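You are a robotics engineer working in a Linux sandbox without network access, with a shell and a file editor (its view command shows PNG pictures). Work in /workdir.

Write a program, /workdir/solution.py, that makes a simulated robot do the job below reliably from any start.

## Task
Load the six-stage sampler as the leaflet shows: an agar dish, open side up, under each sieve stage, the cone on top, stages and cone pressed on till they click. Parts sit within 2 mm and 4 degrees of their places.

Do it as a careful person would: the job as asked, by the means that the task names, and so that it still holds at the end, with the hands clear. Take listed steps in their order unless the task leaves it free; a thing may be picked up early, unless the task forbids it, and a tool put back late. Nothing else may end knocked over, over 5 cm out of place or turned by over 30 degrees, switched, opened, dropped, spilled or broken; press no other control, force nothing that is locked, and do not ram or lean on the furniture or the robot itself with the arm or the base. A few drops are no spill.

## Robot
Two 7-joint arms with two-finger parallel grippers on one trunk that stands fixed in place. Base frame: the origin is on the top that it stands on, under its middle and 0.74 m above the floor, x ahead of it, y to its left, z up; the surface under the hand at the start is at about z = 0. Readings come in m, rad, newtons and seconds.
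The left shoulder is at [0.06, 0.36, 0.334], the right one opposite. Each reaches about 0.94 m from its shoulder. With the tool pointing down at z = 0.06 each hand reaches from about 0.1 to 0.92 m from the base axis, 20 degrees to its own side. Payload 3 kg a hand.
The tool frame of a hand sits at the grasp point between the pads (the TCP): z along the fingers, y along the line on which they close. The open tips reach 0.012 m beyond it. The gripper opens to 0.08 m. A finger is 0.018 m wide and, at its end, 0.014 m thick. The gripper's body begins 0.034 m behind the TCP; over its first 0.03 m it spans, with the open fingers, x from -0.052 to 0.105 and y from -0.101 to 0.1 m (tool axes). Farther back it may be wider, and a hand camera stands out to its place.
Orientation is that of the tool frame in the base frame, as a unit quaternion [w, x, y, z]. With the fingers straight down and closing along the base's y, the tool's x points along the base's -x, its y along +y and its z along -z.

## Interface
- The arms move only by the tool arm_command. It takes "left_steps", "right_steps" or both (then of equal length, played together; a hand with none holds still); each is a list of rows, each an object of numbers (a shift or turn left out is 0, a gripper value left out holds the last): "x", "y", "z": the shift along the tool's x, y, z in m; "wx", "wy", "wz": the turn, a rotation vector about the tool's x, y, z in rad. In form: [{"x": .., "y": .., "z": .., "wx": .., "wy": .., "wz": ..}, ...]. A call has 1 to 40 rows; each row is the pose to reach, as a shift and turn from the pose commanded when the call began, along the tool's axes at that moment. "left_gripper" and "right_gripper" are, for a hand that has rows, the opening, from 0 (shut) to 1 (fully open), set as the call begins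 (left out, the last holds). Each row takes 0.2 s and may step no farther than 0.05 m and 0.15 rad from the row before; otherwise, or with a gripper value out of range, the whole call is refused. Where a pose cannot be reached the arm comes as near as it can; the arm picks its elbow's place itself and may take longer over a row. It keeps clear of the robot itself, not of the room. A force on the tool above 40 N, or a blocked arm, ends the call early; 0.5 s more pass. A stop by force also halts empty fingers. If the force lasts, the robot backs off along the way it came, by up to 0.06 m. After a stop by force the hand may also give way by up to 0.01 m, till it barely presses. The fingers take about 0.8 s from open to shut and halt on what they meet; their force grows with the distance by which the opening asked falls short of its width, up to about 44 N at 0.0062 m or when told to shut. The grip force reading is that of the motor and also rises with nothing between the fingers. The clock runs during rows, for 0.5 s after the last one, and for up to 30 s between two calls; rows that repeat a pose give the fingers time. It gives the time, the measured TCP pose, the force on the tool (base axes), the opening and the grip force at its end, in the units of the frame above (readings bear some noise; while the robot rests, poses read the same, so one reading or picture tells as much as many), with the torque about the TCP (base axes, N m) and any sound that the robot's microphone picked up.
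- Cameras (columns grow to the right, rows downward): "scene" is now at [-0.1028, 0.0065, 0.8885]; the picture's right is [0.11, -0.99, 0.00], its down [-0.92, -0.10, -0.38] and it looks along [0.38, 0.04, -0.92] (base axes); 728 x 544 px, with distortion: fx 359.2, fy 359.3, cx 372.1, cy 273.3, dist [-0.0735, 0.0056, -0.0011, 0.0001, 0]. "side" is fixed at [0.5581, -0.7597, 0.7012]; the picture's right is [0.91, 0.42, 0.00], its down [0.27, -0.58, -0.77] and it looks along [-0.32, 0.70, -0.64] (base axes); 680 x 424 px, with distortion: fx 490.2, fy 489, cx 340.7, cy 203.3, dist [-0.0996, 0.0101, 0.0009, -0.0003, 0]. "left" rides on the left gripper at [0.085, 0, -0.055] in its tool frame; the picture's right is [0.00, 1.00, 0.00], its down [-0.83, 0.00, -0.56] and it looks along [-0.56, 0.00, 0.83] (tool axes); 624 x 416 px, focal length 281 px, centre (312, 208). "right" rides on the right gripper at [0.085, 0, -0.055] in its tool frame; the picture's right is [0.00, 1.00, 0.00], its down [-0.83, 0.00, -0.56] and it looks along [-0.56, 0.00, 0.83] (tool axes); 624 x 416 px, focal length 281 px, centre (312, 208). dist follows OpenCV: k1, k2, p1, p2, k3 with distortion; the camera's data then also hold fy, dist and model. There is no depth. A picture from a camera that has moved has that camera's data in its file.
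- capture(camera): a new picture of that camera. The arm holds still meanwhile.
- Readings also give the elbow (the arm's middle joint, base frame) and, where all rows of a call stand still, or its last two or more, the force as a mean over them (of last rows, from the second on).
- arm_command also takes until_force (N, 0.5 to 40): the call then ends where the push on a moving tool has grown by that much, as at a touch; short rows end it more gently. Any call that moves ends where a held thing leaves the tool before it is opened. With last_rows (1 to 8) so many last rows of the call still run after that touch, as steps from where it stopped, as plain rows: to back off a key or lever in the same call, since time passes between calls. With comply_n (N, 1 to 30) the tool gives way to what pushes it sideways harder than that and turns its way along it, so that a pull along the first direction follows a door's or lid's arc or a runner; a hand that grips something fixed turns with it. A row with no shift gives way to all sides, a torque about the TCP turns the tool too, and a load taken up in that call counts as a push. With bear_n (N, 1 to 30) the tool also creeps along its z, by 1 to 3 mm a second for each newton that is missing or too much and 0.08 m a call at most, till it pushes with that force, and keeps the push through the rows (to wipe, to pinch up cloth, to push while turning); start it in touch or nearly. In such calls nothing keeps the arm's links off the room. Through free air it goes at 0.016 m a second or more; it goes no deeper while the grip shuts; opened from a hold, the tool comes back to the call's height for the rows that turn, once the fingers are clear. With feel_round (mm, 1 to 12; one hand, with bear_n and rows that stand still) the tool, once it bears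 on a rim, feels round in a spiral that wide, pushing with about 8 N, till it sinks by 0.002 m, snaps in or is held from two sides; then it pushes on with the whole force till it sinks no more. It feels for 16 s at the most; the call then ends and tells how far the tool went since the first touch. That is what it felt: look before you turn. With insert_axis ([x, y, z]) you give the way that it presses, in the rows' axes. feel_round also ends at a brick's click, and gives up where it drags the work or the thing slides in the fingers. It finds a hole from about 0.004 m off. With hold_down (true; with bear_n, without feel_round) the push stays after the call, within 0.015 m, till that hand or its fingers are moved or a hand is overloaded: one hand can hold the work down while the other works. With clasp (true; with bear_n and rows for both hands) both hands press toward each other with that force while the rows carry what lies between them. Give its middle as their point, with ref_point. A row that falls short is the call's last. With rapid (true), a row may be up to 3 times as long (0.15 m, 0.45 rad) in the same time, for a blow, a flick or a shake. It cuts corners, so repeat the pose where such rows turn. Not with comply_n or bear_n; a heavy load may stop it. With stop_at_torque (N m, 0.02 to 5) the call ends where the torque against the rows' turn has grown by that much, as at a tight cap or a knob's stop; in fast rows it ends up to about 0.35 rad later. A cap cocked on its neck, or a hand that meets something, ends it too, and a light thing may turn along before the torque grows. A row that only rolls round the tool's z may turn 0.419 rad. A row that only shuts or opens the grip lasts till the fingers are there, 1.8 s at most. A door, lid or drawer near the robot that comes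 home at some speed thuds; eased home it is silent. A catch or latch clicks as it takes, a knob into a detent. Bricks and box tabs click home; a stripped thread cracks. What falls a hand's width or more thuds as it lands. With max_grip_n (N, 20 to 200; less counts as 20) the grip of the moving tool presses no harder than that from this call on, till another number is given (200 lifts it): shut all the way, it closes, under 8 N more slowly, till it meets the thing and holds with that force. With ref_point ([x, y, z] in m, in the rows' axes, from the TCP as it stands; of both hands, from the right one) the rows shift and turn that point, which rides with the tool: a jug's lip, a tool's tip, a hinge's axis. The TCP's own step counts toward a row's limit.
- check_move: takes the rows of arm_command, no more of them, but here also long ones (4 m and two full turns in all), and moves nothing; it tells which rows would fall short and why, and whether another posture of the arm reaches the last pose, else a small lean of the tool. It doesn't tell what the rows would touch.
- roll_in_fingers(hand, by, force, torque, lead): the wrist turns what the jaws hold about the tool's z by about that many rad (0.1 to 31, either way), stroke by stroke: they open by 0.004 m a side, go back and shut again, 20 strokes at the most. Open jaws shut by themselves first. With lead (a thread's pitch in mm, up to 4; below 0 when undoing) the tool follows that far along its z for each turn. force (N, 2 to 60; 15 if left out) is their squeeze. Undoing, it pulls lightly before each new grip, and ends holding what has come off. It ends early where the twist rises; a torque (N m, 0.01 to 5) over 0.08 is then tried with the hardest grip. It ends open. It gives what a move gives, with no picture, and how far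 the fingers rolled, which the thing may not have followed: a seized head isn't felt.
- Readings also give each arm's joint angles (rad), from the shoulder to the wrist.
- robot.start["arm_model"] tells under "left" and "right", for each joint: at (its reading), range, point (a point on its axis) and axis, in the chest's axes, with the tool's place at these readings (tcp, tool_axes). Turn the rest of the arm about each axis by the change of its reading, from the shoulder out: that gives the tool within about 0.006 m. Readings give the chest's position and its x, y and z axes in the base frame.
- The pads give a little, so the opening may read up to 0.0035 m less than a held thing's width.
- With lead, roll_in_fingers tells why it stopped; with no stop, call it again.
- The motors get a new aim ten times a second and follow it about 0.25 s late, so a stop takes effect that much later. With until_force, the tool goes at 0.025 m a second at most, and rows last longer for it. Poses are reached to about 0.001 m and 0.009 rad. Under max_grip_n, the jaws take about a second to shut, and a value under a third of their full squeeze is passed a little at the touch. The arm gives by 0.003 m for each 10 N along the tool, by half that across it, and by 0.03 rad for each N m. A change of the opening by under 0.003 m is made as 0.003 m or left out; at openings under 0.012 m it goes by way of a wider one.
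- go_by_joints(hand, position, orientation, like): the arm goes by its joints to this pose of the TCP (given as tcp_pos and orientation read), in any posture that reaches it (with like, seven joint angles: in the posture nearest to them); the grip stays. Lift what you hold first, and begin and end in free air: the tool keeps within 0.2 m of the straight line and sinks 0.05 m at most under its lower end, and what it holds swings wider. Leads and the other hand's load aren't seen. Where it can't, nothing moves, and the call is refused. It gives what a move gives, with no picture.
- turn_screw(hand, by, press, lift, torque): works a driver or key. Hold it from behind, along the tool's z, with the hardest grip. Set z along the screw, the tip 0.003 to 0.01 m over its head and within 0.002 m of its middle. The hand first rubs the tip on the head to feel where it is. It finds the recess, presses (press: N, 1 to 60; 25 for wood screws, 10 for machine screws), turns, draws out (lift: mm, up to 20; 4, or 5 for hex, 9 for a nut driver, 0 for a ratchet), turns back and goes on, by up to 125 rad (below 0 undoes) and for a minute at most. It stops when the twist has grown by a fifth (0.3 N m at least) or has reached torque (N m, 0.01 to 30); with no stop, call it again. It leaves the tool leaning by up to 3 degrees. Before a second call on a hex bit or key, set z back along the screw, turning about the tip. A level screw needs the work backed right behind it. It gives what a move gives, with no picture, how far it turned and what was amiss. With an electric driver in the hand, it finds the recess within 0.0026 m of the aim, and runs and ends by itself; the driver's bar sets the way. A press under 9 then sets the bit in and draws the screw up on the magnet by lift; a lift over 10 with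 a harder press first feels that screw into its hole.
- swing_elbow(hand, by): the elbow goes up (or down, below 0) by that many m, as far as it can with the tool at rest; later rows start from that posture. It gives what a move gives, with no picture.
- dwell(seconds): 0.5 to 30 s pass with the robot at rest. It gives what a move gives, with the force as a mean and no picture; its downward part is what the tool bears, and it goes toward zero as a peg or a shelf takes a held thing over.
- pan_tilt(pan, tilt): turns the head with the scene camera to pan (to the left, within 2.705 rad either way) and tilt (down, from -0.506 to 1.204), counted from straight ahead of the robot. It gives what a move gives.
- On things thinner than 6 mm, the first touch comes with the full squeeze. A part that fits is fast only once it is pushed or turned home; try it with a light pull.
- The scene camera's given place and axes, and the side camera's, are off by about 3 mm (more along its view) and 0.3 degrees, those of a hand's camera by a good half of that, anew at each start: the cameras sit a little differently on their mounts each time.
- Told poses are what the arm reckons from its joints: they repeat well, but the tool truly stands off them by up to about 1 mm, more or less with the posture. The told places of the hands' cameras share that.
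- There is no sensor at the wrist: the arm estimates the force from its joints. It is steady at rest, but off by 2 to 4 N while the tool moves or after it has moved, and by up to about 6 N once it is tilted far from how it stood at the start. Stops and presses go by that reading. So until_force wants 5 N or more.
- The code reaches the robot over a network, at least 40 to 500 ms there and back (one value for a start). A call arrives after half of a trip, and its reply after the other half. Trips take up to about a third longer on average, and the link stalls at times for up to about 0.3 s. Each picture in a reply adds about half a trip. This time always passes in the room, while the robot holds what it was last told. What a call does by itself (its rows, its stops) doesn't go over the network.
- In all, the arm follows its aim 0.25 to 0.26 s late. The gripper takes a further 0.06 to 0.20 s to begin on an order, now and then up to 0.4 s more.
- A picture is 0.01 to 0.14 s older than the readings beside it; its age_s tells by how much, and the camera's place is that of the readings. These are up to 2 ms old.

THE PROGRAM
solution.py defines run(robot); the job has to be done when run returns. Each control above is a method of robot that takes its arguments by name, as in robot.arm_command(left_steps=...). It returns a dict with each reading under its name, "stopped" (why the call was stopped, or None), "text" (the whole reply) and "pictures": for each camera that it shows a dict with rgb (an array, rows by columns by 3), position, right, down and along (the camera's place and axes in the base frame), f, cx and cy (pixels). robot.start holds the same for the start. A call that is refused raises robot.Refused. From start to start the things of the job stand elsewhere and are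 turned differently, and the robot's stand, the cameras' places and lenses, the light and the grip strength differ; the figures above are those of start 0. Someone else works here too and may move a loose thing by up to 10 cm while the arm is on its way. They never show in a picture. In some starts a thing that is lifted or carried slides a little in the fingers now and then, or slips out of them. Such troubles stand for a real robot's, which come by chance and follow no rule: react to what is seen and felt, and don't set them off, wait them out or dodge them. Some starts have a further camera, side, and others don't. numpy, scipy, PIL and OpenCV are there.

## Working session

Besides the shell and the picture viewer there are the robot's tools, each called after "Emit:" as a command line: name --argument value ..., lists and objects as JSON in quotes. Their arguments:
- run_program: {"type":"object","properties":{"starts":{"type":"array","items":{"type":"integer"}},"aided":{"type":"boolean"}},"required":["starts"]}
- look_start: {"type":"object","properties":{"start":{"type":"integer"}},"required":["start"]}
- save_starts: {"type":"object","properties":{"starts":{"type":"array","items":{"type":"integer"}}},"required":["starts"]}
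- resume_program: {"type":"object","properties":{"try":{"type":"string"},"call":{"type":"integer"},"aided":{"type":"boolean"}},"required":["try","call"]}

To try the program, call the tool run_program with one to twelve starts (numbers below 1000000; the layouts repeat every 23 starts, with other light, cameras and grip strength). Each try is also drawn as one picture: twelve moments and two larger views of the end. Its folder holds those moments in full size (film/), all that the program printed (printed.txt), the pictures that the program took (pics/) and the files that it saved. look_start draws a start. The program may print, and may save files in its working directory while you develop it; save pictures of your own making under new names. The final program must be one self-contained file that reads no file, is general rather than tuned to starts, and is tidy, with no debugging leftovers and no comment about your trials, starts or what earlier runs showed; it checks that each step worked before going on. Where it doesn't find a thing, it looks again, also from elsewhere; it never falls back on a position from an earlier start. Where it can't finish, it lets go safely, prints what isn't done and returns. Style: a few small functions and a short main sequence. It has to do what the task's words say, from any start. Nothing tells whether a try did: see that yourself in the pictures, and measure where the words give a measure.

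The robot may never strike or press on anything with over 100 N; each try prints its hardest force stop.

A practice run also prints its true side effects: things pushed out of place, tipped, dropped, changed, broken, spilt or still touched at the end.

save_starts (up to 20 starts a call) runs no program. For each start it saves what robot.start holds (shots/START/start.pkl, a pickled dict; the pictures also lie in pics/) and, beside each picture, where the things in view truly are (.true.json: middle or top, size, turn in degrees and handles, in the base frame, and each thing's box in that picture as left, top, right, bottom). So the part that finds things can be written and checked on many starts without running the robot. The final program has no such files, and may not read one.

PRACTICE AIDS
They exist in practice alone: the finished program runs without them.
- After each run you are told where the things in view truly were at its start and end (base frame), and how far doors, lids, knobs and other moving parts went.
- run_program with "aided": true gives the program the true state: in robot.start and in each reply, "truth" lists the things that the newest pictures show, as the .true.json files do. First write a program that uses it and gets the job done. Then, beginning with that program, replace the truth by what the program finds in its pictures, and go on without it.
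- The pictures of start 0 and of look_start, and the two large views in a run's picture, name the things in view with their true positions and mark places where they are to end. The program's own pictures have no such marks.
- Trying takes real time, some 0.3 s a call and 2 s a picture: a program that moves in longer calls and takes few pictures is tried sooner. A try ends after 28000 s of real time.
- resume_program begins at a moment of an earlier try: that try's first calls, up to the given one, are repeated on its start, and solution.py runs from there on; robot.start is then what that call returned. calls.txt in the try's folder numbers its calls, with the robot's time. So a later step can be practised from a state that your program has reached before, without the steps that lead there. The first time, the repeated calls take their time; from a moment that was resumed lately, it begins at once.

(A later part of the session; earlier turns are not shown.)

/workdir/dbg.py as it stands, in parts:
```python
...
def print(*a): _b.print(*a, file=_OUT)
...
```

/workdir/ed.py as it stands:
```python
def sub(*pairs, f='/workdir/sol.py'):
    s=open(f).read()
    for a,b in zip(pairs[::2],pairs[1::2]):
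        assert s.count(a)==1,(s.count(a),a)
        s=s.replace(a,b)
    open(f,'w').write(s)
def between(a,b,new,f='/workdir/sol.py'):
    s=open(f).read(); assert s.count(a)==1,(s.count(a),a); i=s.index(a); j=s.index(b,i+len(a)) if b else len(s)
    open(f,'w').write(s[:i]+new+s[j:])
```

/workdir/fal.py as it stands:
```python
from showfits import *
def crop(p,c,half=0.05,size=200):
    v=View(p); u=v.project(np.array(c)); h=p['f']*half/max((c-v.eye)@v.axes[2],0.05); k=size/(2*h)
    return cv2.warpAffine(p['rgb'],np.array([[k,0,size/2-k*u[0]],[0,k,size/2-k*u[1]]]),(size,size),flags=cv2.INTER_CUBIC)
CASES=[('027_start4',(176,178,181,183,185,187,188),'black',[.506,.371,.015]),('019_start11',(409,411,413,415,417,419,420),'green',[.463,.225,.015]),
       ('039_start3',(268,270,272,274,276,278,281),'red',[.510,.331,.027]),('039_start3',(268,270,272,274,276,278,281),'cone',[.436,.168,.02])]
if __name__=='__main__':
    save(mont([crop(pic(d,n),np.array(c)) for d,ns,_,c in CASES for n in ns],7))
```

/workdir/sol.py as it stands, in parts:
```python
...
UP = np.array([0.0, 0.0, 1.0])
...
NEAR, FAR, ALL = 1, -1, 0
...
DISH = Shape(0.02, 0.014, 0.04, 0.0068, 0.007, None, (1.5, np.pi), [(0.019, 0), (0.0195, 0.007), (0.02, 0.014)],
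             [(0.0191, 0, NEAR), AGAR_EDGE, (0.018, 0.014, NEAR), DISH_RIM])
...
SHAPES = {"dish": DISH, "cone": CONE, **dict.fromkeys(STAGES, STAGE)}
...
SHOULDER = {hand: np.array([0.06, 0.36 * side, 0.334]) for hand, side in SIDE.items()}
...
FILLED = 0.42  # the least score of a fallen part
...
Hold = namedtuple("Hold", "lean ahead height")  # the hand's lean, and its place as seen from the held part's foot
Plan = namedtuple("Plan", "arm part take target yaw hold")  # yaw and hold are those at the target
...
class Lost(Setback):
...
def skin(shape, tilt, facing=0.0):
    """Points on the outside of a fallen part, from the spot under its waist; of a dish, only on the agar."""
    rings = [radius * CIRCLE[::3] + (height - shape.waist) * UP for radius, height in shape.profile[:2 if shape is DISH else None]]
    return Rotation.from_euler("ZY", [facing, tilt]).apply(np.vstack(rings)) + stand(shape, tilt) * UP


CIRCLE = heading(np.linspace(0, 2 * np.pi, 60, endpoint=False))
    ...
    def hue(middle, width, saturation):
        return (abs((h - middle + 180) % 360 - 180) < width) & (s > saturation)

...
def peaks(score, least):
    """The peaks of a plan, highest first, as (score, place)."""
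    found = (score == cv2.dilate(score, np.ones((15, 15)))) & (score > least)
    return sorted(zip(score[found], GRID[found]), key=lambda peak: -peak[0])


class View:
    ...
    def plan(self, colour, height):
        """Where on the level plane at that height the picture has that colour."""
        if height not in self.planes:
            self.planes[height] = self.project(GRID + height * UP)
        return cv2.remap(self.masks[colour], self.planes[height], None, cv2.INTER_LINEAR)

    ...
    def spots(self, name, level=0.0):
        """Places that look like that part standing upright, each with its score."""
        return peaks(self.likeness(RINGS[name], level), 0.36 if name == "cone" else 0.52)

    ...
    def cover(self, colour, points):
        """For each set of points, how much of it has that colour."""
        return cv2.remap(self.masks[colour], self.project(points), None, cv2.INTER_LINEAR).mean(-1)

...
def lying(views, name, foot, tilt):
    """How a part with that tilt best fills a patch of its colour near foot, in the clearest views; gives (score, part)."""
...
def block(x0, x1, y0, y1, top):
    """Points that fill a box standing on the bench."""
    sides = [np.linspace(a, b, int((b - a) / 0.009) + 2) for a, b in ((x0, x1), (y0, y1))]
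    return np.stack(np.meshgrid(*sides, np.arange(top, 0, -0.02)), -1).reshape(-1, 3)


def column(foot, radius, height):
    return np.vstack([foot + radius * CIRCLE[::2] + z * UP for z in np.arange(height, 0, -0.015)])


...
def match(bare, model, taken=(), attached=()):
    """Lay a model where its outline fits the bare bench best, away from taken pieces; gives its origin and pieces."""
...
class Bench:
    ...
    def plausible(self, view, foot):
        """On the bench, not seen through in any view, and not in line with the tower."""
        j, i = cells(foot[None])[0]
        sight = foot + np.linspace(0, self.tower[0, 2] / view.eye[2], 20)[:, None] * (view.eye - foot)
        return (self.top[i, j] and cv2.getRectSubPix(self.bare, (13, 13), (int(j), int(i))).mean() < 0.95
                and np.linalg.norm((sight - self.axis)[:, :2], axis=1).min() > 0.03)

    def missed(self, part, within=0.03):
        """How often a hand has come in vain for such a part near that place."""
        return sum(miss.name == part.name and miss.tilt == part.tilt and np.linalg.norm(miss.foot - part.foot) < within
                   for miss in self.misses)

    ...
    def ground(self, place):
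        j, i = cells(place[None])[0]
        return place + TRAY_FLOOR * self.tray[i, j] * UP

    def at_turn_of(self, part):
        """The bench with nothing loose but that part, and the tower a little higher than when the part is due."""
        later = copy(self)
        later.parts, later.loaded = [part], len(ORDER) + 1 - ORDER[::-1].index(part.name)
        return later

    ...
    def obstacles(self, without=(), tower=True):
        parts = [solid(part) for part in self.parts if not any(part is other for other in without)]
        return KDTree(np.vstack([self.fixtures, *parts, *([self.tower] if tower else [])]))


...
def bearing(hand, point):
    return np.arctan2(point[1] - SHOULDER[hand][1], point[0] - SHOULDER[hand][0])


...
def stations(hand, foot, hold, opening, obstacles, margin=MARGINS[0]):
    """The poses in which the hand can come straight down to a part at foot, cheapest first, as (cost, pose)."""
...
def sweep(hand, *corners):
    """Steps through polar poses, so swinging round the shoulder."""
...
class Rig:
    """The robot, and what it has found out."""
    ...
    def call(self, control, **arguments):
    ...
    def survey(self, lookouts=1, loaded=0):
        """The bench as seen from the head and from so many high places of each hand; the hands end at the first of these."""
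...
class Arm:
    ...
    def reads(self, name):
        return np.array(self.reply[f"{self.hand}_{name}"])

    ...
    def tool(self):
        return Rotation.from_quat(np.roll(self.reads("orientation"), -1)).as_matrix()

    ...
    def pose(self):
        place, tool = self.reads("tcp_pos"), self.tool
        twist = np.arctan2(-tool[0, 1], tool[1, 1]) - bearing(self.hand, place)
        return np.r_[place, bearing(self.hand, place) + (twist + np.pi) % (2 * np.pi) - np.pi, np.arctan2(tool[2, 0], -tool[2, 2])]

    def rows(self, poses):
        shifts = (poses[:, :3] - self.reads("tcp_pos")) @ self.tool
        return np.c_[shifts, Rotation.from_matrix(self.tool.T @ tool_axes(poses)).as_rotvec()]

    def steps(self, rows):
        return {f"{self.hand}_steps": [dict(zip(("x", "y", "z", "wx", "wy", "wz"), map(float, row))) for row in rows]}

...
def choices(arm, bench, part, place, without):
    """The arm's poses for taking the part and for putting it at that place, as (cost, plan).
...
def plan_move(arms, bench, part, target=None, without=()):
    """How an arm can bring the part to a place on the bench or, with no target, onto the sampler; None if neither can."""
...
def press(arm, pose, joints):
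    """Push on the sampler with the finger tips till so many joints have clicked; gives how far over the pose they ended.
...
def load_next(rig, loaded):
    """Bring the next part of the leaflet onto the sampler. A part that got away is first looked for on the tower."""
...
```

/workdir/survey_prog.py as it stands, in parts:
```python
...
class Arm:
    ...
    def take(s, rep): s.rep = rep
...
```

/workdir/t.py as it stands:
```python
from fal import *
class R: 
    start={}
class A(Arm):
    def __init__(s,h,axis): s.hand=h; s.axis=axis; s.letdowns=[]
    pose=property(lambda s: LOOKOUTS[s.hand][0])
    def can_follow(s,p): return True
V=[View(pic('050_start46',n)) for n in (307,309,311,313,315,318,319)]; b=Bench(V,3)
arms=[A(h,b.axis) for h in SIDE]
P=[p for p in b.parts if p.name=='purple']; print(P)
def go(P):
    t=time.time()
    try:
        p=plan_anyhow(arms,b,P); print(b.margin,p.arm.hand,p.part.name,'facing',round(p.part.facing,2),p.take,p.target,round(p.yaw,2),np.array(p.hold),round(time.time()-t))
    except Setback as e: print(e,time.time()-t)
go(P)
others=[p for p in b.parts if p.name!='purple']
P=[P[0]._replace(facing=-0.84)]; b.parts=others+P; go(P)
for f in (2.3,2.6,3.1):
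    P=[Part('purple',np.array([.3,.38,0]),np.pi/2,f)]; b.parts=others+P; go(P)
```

```bash
cd /workdir && ls exp*.py; for f in exp9.py exp10.py exp11.py; do echo "## $f"; cat $f; done | cut -c1-200; grep calibrate runs/050_start46/log.txt | grep mount; sed -n 276,306p runs/050_start46/calls.txt | cut -c1-100
```

```text
exp1.py
exp10.py
exp11.py
exp12.py
exp2.py
exp3.py
exp4.py
exp5.py
exp6.py
exp7.py
exp8.py
exp9.py
exph.py
## exp9.py
def _run(robot):
    rig = Rig(robot); L, R = rig.arms
    def rep(t): print(t, L.pose[:3] * 1000, L.reads('wrist_force'), L.reads('opening'), L.reply['stopped'], L.reply.get('heard')); robot.capture(camera='left')
    rep('start')
    for o in (0.055, 0.058, 0.062, 0.066):
        L.grip(o); rep(o)
    L.shift(0.01 * UP, 3); rep('up')
## exp10.py
def _run(robot):
    rig = Rig(robot); rig.clicks = 6
    arm = min(rig.arms, key=lambda a: a.pose[2]); top = arm.pose; pose = lifted(top, -0.02)
    res = {}
    for k in range(45):
        v = 'ADGDH'[k % 5]
        arm.settle(lifted(pose, 0.009)); arm.move(lifted(pose, 0.003))
        p0, idle, way, cmd = arm.pose[:3], arm.reads("wrist_force"), -0.002 * (UP + 0.3 * heading(bearing(arm.hand, pose))), 0 * UP
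        for _ in range(10):
            force = arm.reads("wrist_force") - idle
            if force[2] + idle[2] > 34.5 or arm.reply["stopped"]: break
            step = 0.00025 * force * [1, 1, 0]
            step += unit(way + step) * np.clip((PRESS - idle[2] - force[2]) / 3000, 0, 0.0025)
            arm.shift(step, 2); way += step; cmd += step
        c0, p1 = rig.clicks, arm.pose[:3]; back = p1 - (p0 + cmd)
        if v == 'A': arm.command(np.outer([-0.03], unit(way) @ arm.tool))
        if v == 'B': arm.command(np.outer([0.03], unit(back) @ arm.tool))
        if v == 'C': arm.command(np.outer([0.09], unit(back) @ arm.tool), rapid=True)
        if v == 'D': arm.command(np.array([back * t for t in np.linspace(0.1, 1, 10)] + [back + 0.001 * UP, back + 0.002 * UP]) @ arm.tool)
        if v == 'G': arm.command(np.array([back * t for t in np.linspace(0.04, 1.2, 30)]) @ arm.tool)
        if v == 'H': arm.command(np.array([back * t for t in np.linspace(0.2, 1.2, 6)]) @ arm.tool)
        if v == 'E': arm.command(np.array([back + 0.002 * UP]) @ arm.tool)
        if v == 'F': arm.command(np.outer([0.049], unit(back) @ arm.tool))
        n = str(arm.reply.get('heard')).count('pop'); p2 = arm.pose[:3]
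        arm.move(lifted(pose, 0.02))
        print(' ', v, c0, n, rig.clicks, 'F', force, 'way', -way / way[2], 'back', back * 1000, 'off', (p2 - p1) * 1000)
        res.setdefault(v, []).append(f'{c0}/{n}/{rig.clicks}')
    for v in res: print(v, *res[v])
## exp11.py
def _run(robot):
    rig = Rig(robot); rig.clicks = 6
    arm = min(rig.arms, key=lambda a: a.pose[2]); top = arm.pose; pose = lifted(top, -0.02)
    out = []
    for k in range(12):
        s = f'{rig.clicks}:'
        for j in range(5):
            if rig.clicks >= 7: break
            w = (0.0006, 0.001, 0.0014)[(j + k) % 3]; print('  press', w)
            press(arm, pose, 7, w); s += f'{"sml"[(j + k) % 3]}{rig.clicks}'
        out.append(s)
        for j in range(4):
            if rig.clicks < 7: break
            arm.settle(lifted(pose, 0.005)); arm.shift(-0.009 * UP, 4); arm.shift((0.001 + 0.0005 * j) * heading(k * 2.4), 2); arm.shift(0.02 * UP); arm.shift(0 * UP, 3)
    print(*out)
calibrate left mount [-1.36  1.74 -2.16] axis [223.97  -2.8    0.  ]
calibrate right mount [-2.07 -0.14  5.8 ] axis [224.11  -2.97   0.  ]
276 399.7 s capture
277 401.9 s arm_command
278 402.0 s capture
279 405.0 s arm_command
280 405.1 s capture
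281 408.1 s arm_command
282 408.2 s capture
283 411.4 s arm_command
284 411.6 s capture
285 411.8 s capture
286 442.0 s capture
287 442.2 s capture
288 442.4 s capture
```

```bash
cd /workdir && cat > mkres.py <<'E'
import sys,re
run,loaded=sys.argv[1],int(sys.argv[2]); upto=int(sys.argv[3]) if len(sys.argv)>3 else 13
cal={}
for l in open(f'runs/{run}/log.txt'):
    m=re.match(r'calibrate (\w+) mount \[(.*?)\] axis \[(.*?)\]',l)
    if m: cal[m[1]]=[[float(x)/1000 for x in m[k].split()] for k in (2,3)]
open('solution.py','w').write(open('sol.py').read()+open('dbg.py').read()+f'''
def _run(robot):
    rig = Rig(robot); rig.clicks = {loaded//2}
    for a in rig.arms: a.mount, a.axis = map(np.array, {cal}[a.hand])
    b = rig.survey(1, {loaded}); axis = np.mean([a.axis for a in rig.arms], 0)
    rig.sampler = axis, [p + axis - b.axis for p in b.sampler[1]]
    try:
        for k in range({loaded}, {upto}): load_next(rig, k)
    except Setback as e: print('Not', e)
''')
E
python mkres.py 050_start46 3 5
```

```text
(no output)
```

Emit:
resume_program --try "050_start46" --call 284 --aided true

```text
start 46: the program ran to its end; ended at 741 s after 234 calls; force stops 0; side effects: none; picture: runs/051_start46/film.png
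truly, at the start (base frame, m): small agar dish middle [0.448, -0.236, 0.007], turned 49.0 degrees; small agar dish middle [0.304, -0.223, 0.011], turned 42.0 degrees; small agar dish middle [0.353, -0.066, 0.007], turned 83.0 degrees; small agar dish middle [0.282, -0.089, 0.007], turned 124.0 degrees; small agar dish middle [0.419, -0.134, 0.007], turned 15.0 degrees; small agar dish middle [0.166, -0.45, 0.007], turned -10.0 degrees; sieve stage middle [0.387, 0.302, 0.015], turned -7.0 degrees; sieve stage middle [0.192, 0.393, 0.015], turned -44.0 degrees; sieve stage middle [0.292, 0.393, 0.015], turned -162.0 degrees; sieve stage middle [0.192, 0.147, 0.015], turned -74.0 degrees; sieve stage middle [0.007, 0.207, 0.015], turned 27.0 degrees; sieve stage middle [0.361, 0.169, 0.015], turned -158.0 degrees; inlet cone middle [0.351, 0.065, 0.026], turned -91.0 degrees; leaflet middle [0.584, 0.122, 0.133], turned -88.0 degrees
truly, at the end (base frame, m): small agar dish middle [0.448, -0.236, 0.007], turned 49.0 degrees; small agar dish middle [0.304, -0.223, 0.011], turned 42.0 degrees; small agar dish middle [0.224, -0.003, 0.065], turned 106.0 degrees; small agar dish middle [0.224, -0.003, 0.041], turned 174.0 degrees; small agar dish middle [0.224, -0.002, 0.089], turned -57.0 degrees; small agar dish middle [0.166, -0.45, 0.007], turned -10.0 degrees; sieve stage middle [0.224, -0.003, 0.049], turned -38.0 degrees; sieve stage middle [0.224, -0.003, 0.073], turned 46.0 degrees; sieve stage middle [0.341, 0.501, 0.015], turned -143.0 degrees; sieve stage middle [0.192, 0.147, 0.015], turned -74.0 degrees; sieve stage middle [0.007, 0.207, 0.015], turned 27.0 degrees; sieve stage middle [0.361, 0.169, 0.015], turned -158.0 degrees; inlet cone middle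 [0.351, 0.065, 0.026], turned -91.0 degrees; dish tray middle [0.312, -0.252, 0.005], turned -86.0 degrees
plan_room for purple: purple
plan_room for purple: purple
plan_room for purple: purple
END [('d', -10, 0), ('d', -6, 0), ('d', -10, 0), ('t', -10, 0), ('t', -10, 0), ('t', -10, 0), ('t', -10, 0), ('c', -10, 0)] 13 [441. 951.]
```

```bash
cd /workdir && grep -v '^  j\|NONE' runs/051_start46/log.txt | awk '/^plan_move/{last=$0; next} {if(last) print last; last=""; print}' | cut -c1-170 | head -50
```

```text
lying 7 views 0.49 purple [181.72 394.84   0.  ] 1.57 0.43
lying 7 views 0.48 purple [178.79 393.77   0.  ] 3.14 1.65
plan_move purple [181.72 394.84   0.  ] TILT 1.57 0.43 left twist 0.15 lean 0.92 to [540. 460.   0.]
plan_room for purple: purple
  fit confirm pic39 d[-2.28 -4.09  0.  ] turn 0.0 sc 0.80 true-fit [ -2.43   2.25 -11.  ] tilt 135
lying 1 views 0.58 purple [180.63 394.12   0.  ] 1.57 0.30
  c42 t466.5 left [183.2 395.4  28.3] F[ 2.  -0.8  1.1] o0.0548 q3 -0.038  | 
  c50 t482.1 left [379.1 381.6  32.1] F[ 0.4 -0.7  0.6] o0.0544 q3 2.101 row 6 (left hand): the force on the tool changed by as much as was asked;  | 
lying 3 views 0.45 purple [384.95 410.93   0.  ] 3.14 0.71
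lying 7 views 0.50 purple [386.62 411.94   0.  ] 1.57 -0.52
lying 7 views 0.68 purple [386.65 411.8    0.  ] 3.14 0.42
plan_move purple [386.65 411.8    0.  ] TILT 3.14 0.42 left twist -0.15 lean 0.95 to [460. 500.   0.]
plan_room for purple: purple
  fit confirm pic92 d[-0.92  1.71  0.  ] turn 0.0 sc 0.94 
lying 1 views 0.60 purple [386.37 411.32   0.  ] 3.14 -0.03
  c95 t543.9 left [388.8 411.2  22.4] F[ 0.3 -1.9  0.8] o0.0544 q3 0.061  | 
lying 7 views 0.54 purple [459.55 581.18   0.  ] 1.57 -0.89
plan_move purple [459.55 581.18   0.  ] TILT 1.57 -0.89 left twist -1.34 lean 0.92 to [380. 420.   0.]
plan_room for purple: purple
  fit confirm pic142 d[-1.68  1.43  0.  ] turn 0.0 sc 0.72 true-fit [  3.13  -2.61 -11.  ] tilt 90
lying 1 views 0.71 purple [458.89 580.97   0.  ] 1.57 -0.86
  c150 t619.8 left [460.4 579.3  27.4] F[ 1.6 -1.9  1.3] o0.0545 q3 -0.044  | 
plan_move purple [539.27 417.59   0.  ] left twist 0.75 lean 0.15 to [223.97  -2.8   58.  ]
  fit confirm pic170 d[2.02 0.98 0.  ] turn 0.0 sc 1.41 true-fit [-0.3   0.43  0.  ] tilt 0
  c175 t655.2 left [541.5 418.5  18.6] F[1.2 0.1 1.1] o0.0547 q3 0.017  | 
  fit seen_hold pic180 d[ 0.41 -0.88 -1.07] turn 0.2 sc 1.55 true-fit [-0.42 -0.53  0.48] tilt 0
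  fit seen_hold pic180 d[ 0.39 -0.84 -1.04] turn 0.1 sc 1.55 true-fit [-0.4  -0.56  0.45] tilt 0
  c185 t674.8 left [223.6  -2.8 136.8] F[ 0.8 -1.   0.3] o0.0006 q3 0.641  | 
  c192 t682.9 left [225.1  -4.   96.4] F[0.9 0.6 9.7] o0.0006 q3 0.599  | 
  c193 t683.9 left [224.9  -3.9  96.3] F[ 0.5 -0.8 11. ] o0.0006 q3 0.599  | 
  c194 t685.0 left [224.8  -4.   95.7] F[ 0.3 -1.4 13.9] o0.0006 q3 0.599  | 
  c195 t686.0 left [224.7  -3.6  95.2] F[ 0.7  0.8 18.2] o0.0006 q3 0.597  | snap
plan_move dish [ 419.85 -134.26    0.  ] left twist 1.05 lean 0.0 to [223.97  -2.8   82.  ]
  fit confirm pic210 d[-0.66  0.25  0.  ] turn 0.0 sc 1.69 true-fit [-0.19  0.01  0.  ] tilt 0
  c213 t717.1 left [ 419.1 -133.6   19. ] F[-1.7  0.3  1.2] o0.0389 q3 0.176  | 
  fit seen_hold pic218 d[ 0.24 -0.53 -1.51] turn 0.4 sc 1.60 true-fit [-0.04  0.53  1.01] tilt 0
  fit seen_hold pic218 d[ 0.26 -0.57 -1.54] turn 0.4 sc 1.60 true-fit [-0.06  0.57  1.04] tilt 0
END [('d', -10, 0), ('d', -6, 0), ('d', -10, 0), ('t', -10, 0), ('t', -10, 0), ('t', -10, 0), ('t', -10, 0), ('c', -10, 0)] 13 [441. 951.]
```

```bash
cd /workdir && awk 'length>120{print NR": "$0}' sol.py; python -m pyflakes sol.py 2>&1 | head -3; wc -l sol.py
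```

```text
24: # grip: width between the fingers. Heights over the foot: tip, the fingers' lowest; waist, where they grip; face, where they press.
34:               [(0.0266, 0, NEAR), (0.0272, 0.0235, FAR), (0.0205, 0.024, FAR), (0.0206, 0.03, NEAR), (0.023, 0.03, FAR)])
37:              [(0.0101, 0.052, ALL), (0.0125, 0.052, ALL), (0.0125, 0.032, NEAR), (0.0275, 0.012, NEAR), (0.027, 0, NEAR)])
43:          "cone": [("dark", 0.05, 0, 0.006), ("light", 0.05, 0.013, 0.018), ("grey", 0.016, 0.012, 0.024), ("ground", 0.016, 0.036, 0.044)],
87:     rings = [radius * CIRCLE[::3] + (height - shape.waist) * UP for radius, height in shape.profile[:2 if shape is DISH else None]]
108:                  dark=np.clip((0.42 - v) / 0.16, 0, 1), light=v > 0.33, black=(v < 0.38) & (s * v < 0.13), purple=hue(268, 25, 0.3),
225:     """How a part with that tilt best fills a patch of its colour near foot, in the clearest views; gives (score, part)."""
232:         fills = [view.cover(colour, places + inner @ turns) - 0.8 * view.cover(colour, places + outer @ turns) for view in views]
253:     return part.foot + skin(shape, part.tilt, part.facing) if part.tilt else column(part.foot, shape.radius, shape.height)
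258:     hose = np.array([[0.03, 0, 0.027], [0.06, 0, 0.027], [0.1, -0.009, 0.022], [0.14, -0.022, 0.017], [0.175, -0.04, 0.014],
261:     return [block(-0.05, 0.05, -0.05, 0.05, 0.012), *(block(x - 0.005, x + 0.005, y - 0.005, y + 0.005, top) for x, y, top in line)]
271:         *(column(shoulder * [1, 1, 0], *size) for shoulder in SHOULDER.values() for size in ((0.085, 0.13), (0.072, 0.2)))]
347:                 for name in sorted(set(wanted)) for view in views for score, foot in view.spots(name) if self.plausible(view, foot)]
361:         fits = [lying(views, name, self.ground(foot), tilt) for _, foot in peaks(score, 0.3)[:4] for tilt in SHAPES[name].tilts]
362:         return [part for fill, part in sorted(fits, key=lambda result: -result[0]) if fill - 0.08 * self.missed(part) > FILLED][:1]
380:         cost = np.linalg.norm(places - near, axis=1) + 8 * np.maximum(0.09 - room, 0) + 4 * np.maximum(abs(reach - 0.41) - 0.1, 0)
453:     upper = Rotation.from_rotvec(-0.255 * elbow).apply(wrist - SHOULDER[hand] - 0.384 * forearm + 0.0825 * np.cross(elbow, forearm))
486:     gap = min(0.022, spare, *(obstacles.query(middle, distance_upper_bound=0.1)[0].min() - radius for middle, radius in balls))
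531:     detours = [[np.r_[end[:2], max(end[2], level), end[3:]] for end in (a, b)] for level in (0, 0.12, 0.18, 0.25, 0.32, 0.42)]
537:     ways = sorted((sweep(hand, a, *detour, b) for detour in detours), key=lambda way: np.sum(1 + 25 * bool(load) * way[:, 2]))
573:         """The bench as seen from the head and from so many high places of each hand; the hands end at the first of these."""
604:         return np.r_[place, bearing(self.hand, place) + (twist + np.pi) % (2 * np.pi) - np.pi, np.arctan2(tool[2, 0], -tool[2, 2])]
620:         some = poses[np.unique(np.linspace(0, len(poses) - 1, 38).round().astype(int).tolist() + [poses[:, 2].argmin()])]
662:         place = dict(hand=self.hand, position=self.reads("tcp_pos").tolist(), orientation=self.reads("orientation").tolist())
690:         around = sorted((pose for cost, pose in stations(arm.hand, hole, Hold(lean, 0, height), 0.08, obstacles) if cost < 0.32),
739:                 yield from ((so_far + put_cost, Plan(arm, part, take, place, put[3], last)) for put_cost, put in puts[:8:3])
747:     """How an arm can bring the part to a place on the bench or, with no target, onto the sampler; None if neither can."""
753:                for choice in choices(arm, bench, part, arm.axis + bench.seat_height * UP if target is None else target, without)]
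770:     """A move that frees the part: a neighbour out of the way, or else the part itself to a roomier place, righted if fallen."""
775:     return min(islice(filter(None, plans), 8 if part.tilt else 1), key=lambda plan: plan.hold.lean - plan.take[4], default=None)
799:     """Look at the part from close by and close the fingers on it. The try is on record as a failure till it has worked."""
850:     """Push on the sampler with the finger tips till so many joints have clicked; gives how far over the pose they ended.
876:     sunk = min(0.018 * c, (shape.height - shape.face) * c / max(abs(s), 0.01))  # how much of the tips' width lies inside the rim
877:     tips = Hold(lean, 0.012 * s - np.clip(8 * lean, -1, 1) * (0.009 * c - max(sunk - 0.0105, 0)), shape.face + 0.012 * c + 0.009 * abs(s))
949:         cramped = (part for part in bench.parts if not part.tilt and not plan_move(rig.arms, bench.at_turn_of(part), part))
958:     """Look and plan; where that gives no easy move, look from more places and try harder. Gives the plan and the bench."""
998:         print(f"Not done: {loose} of the joints did not click." if loose > 0 else "The sampler is loaded and clicked shut.")
python3.13: No module named pyflakes
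1000 sol.py
```

```bash
cd /workdir && cp sol.py sol_v6.py && cat > e.py <<'E'
from ed import *
L=open('sol.py').read().split('\n')
N={
24:'''# grip: width between the fingers.
# Heights over the foot: tip, the fingers' lowest; waist, where they grip; face, where they press.''',
34:'''              [(0.0266, 0, NEAR), (0.0272, 0.0235, FAR), (0.0205, 0.024, FAR),
               (0.0206, 0.03, NEAR), (0.023, 0.03, FAR)])''',
37:'''             [(0.0101, 0.052, ALL), (0.0125, 0.052, ALL), (0.0125, 0.032, NEAR),
              (0.0275, 0.012, NEAR), (0.027, 0, NEAR)])''',
43:'''         "cone": [("dark", 0.05, 0, 0.006), ("light", 0.05, 0.013, 0.018),
                  ("grey", 0.016, 0.012, 0.024), ("ground", 0.016, 0.036, 0.044)],''',
87:'''    profile = shape.profile[:2] if shape is DISH else shape.profile
    rings = [radius * CIRCLE[::3] + (height - shape.waist) * UP for radius, height in profile]''',
108:'''                 dark=np.clip((0.42 - v) / 0.16, 0, 1), light=v > 0.33,
                 black=(v < 0.38) & (s * v < 0.13), purple=hue(268, 25, 0.3), blue=hue(222, 18, 0.5),''',
109:'''                 green=hue(140, 35, 0.3), yellow=hue(48, 22, 0.3), red=hue(356, 18, 0.35))''',
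225:'''    """How a part with that tilt best fills a patch of its colour near foot in the clearest views, as (score, part)."""''',
232:'''        fills = [view.cover(colour, places + inner @ turns) - 0.8 * view.cover(colour, places + outer @ turns)
                 for view in views]''',
253:'''    if part.tilt:
        return part.foot + skin(shape, part.tilt, part.facing)
    return column(part.foot, shape.radius, shape.height)''',
258:'''    hose = np.array([[0.03, 0, 0.027], [0.06, 0, 0.027], [0.1, -0.009, 0.022],
                     [0.14, -0.022, 0.017], [0.175, -0.04, 0.014], [0.2, -0.063, 0.014],''',
259:'''                     [0.24, -0.132, 0.014], [0.275, -0.211, 0.02], [0.293, -0.29, 0.038]])''',
261:'''    return [block(-0.05, 0.05, -0.05, 0.05, 0.012),
            *(block(x - 0.005, x + 0.005, y - 0.005, y + 0.005, top) for x, y, top in line)]''',
271:'''        *(column(shoulder * [1, 1, 0], *size)
          for shoulder in SHOULDER.values() for size in ((0.085, 0.13), (0.072, 0.2)))]''',
347:'''                for name in sorted(set(wanted)) for view in views for score, foot in view.spots(name)
                if self.plausible(view, foot)]''',
361:'''        fits = [lying(views, name, self.ground(foot), tilt)
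                for _, foot in peaks(score, 0.3)[:4] for tilt in SHAPES[name].tilts]
        fits.sort(key=lambda result: -result[0])''',
362:'''        return [part for fill, part in fits if fill - 0.08 * self.missed(part) > FILLED][:1]''',
380:'''        cramped, awkward = np.maximum(0.09 - room, 0), np.maximum(abs(reach - 0.41) - 0.1, 0)
        cost = np.linalg.norm(places - near, axis=1) + 8 * cramped + 4 * awkward''',
453:'''    to_elbow = wrist - SHOULDER[hand] - 0.384 * forearm + 0.0825 * np.cross(elbow, forearm)
    upper = Rotation.from_rotvec(-0.255 * elbow).apply(to_elbow)''',
486:'''    gaps = (obstacles.query(middle, distance_upper_bound=0.1)[0].min() - radius for middle, radius in balls)
    gap = min(0.022, spare, *gaps)''',
531:'''    detours = [[np.r_[end[:2], max(end[2], level), end[3:]] for end in (a, b)]
               for level in (0, 0.12, 0.18, 0.25, 0.32, 0.42)]''',
537:'''    ways = [sweep(hand, a, *detour, b) for detour in detours]
    ways.sort(key=lambda way: np.sum(1 + 25 * bool(load) * way[:, 2]))''',
573:'''        """The bench as seen from the head and from so many high places of each hand; the hands end at the first."""''',
604:'''        yaw = bearing(self.hand, place) + (twist + np.pi) % (2 * np.pi) - np.pi
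        return np.r_[place, yaw, np.arctan2(tool[2, 0], -tool[2, 2])]''',
620:'''        some = np.unique([*np.linspace(0, len(poses) - 1, 38).round().astype(int), poses[:, 2].argmin()])
        with suppress(Setback):''',
621:'''            return "fall short" not in self.rig.call("check_move", **self.steps(self.rows(poses[some])))["text"]
        return False''',
662:'''        place = dict(hand=self.hand, position=self.reads("tcp_pos").tolist(),
                     orientation=self.reads("orientation").tolist())''',
690:'''        options = stations(arm.hand, hole, Hold(lean, 0, height), 0.08, obstacles)''',
691:'''        around = sorted((pose for cost, pose in options if cost < 0.32), key=lambda pose: pose[3], reverse=lean == 0.3)''',
739:'''                for put_cost, put in puts[:8:3]:
                    yield so_far + put_cost, Plan(arm, part, take, place, put[3], last)''',
747:'''    """How an arm can bring the part to a place on the bench or, with no target, onto the sampler; or None."""''',
752:'''    places = [arm.axis + bench.seat_height * UP if target is None else target for arm in arms]''',
753:'''    options = [choice for arm, place in zip(arms, places) for choice in choices(arm, bench, part, place, without)]''',
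770:'''    """A move that frees the part: a neighbour out of the way, or else itself to a roomier place, righted if fallen."""''',
775:'''    found = islice(filter(None, plans), 8 if part.tilt else 1)
    return max(found, key=lambda plan: plan.take[4] - plan.hold.lean, default=None)''',
799:'''    """Look at the part from close by and close the fingers on it. The try counts as a failure till it has worked."""''',
850:'''    """Push on the sampler with the finger tips till so many joints have clicked; gives their last height over the pose.''',
876:'''    inside_rim = min(0.018 * c, (shape.height - shape.face) * c / max(abs(s), 0.01))  # of the tips' width
    ahead = 0.012 * s - np.clip(8 * lean, -1, 1) * (0.009 * c - max(inside_rim - 0.0105, 0))''',
877:'''    tips = Hold(lean, ahead, shape.face + 0.012 * c + 0.009 * abs(s))''',
949:'''        cramped = (part for part in bench.parts
                   if not part.tilt and not plan_move(rig.arms, bench.at_turn_of(part), part))''',
958:'''    """Look and plan; where that gives no easy move, look from more places and try harder. Gives plan and bench."""''',
998:'''        print(f"Not done: {loose} of the joints did not click." if loose > 0 else "The sampler is loaded.")''',
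}
for k in (109,259,621,691,752): print(k,L[k-1])
for k,v in N.items(): L[k-1]=v
open('sol.py','w').write('\n'.join(L))
E
python e.py; awk 'length>120{print NR": "$0}' sol.py; python t.py | head -3; python - <<'E'
import ast,re
s=open('/workdir/sol.py').read(); t=ast.parse(s)
names=[n.name for n in ast.walk(t) if isinstance(n,(ast.FunctionDef,ast.ClassDef))]+[n.id for n in ast.walk(t) if isinstance(n,ast.Name) and isinstance(n.ctx,ast.Store)]+[a.name for n in ast.walk(t) if isinstance(n,ast.ImportFrom) for a in n.names]
print([n for n in set(names) if len(re.findall(r'\b'+n+r'\b',s))<2])
for f in ast.walk(t):
    if isinstance(f,ast.FunctionDef):
        st={n.id for n in ast.walk(f) if isinstance(n,ast.Name) and isinstance(n.ctx,ast.Store)}|{a.arg for a in f.args.args}
        ld={n.id for n in ast.walk(f) if isinstance(n,ast.Name) and isinstance(n.ctx,ast.Load)}
        if st-ld-{'_'}: print(f.name,st-ld)
E
```

```text
109                  blue=hue(222, 18, 0.5), green=hue(140, 35, 0.3), yellow=hue(48, 22, 0.3), red=hue(356, 18, 0.35))
259                      [0.2, -0.063, 0.014], [0.24, -0.132, 0.014], [0.275, -0.211, 0.02], [0.293, -0.29, 0.038]])
621         return "fall short" not in self.rig.call("check_move", **self.steps(self.rows(some)))["text"]
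691                         key=lambda pose: pose[3], reverse=lean == 0.3)
752     options = [choice for arm in arms
[Part(name='purple', foot=array([0.18, 0.39, 0.  ]), tilt=1.5707963267948966, facing=np.float64(-0.1837113891407224))]
0.005 left purple facing -0.18 [ 0.18  0.39  0.03 -0.18  0.92] [0.38 0.38 0.  ] 1.71 [-0.35  0.    0.02] 8
0.005 left purple facing -0.84 [ 0.18  0.39  0.03 -0.33  0.92] [0.38 0.38 0.  ] 0.21 [0.92 0.   0.03] 8
['run']
```

```bash
cd /workdir && cp sol.py solution.py && cp sol.py sol_v7.py
```

```text
(no output)
```

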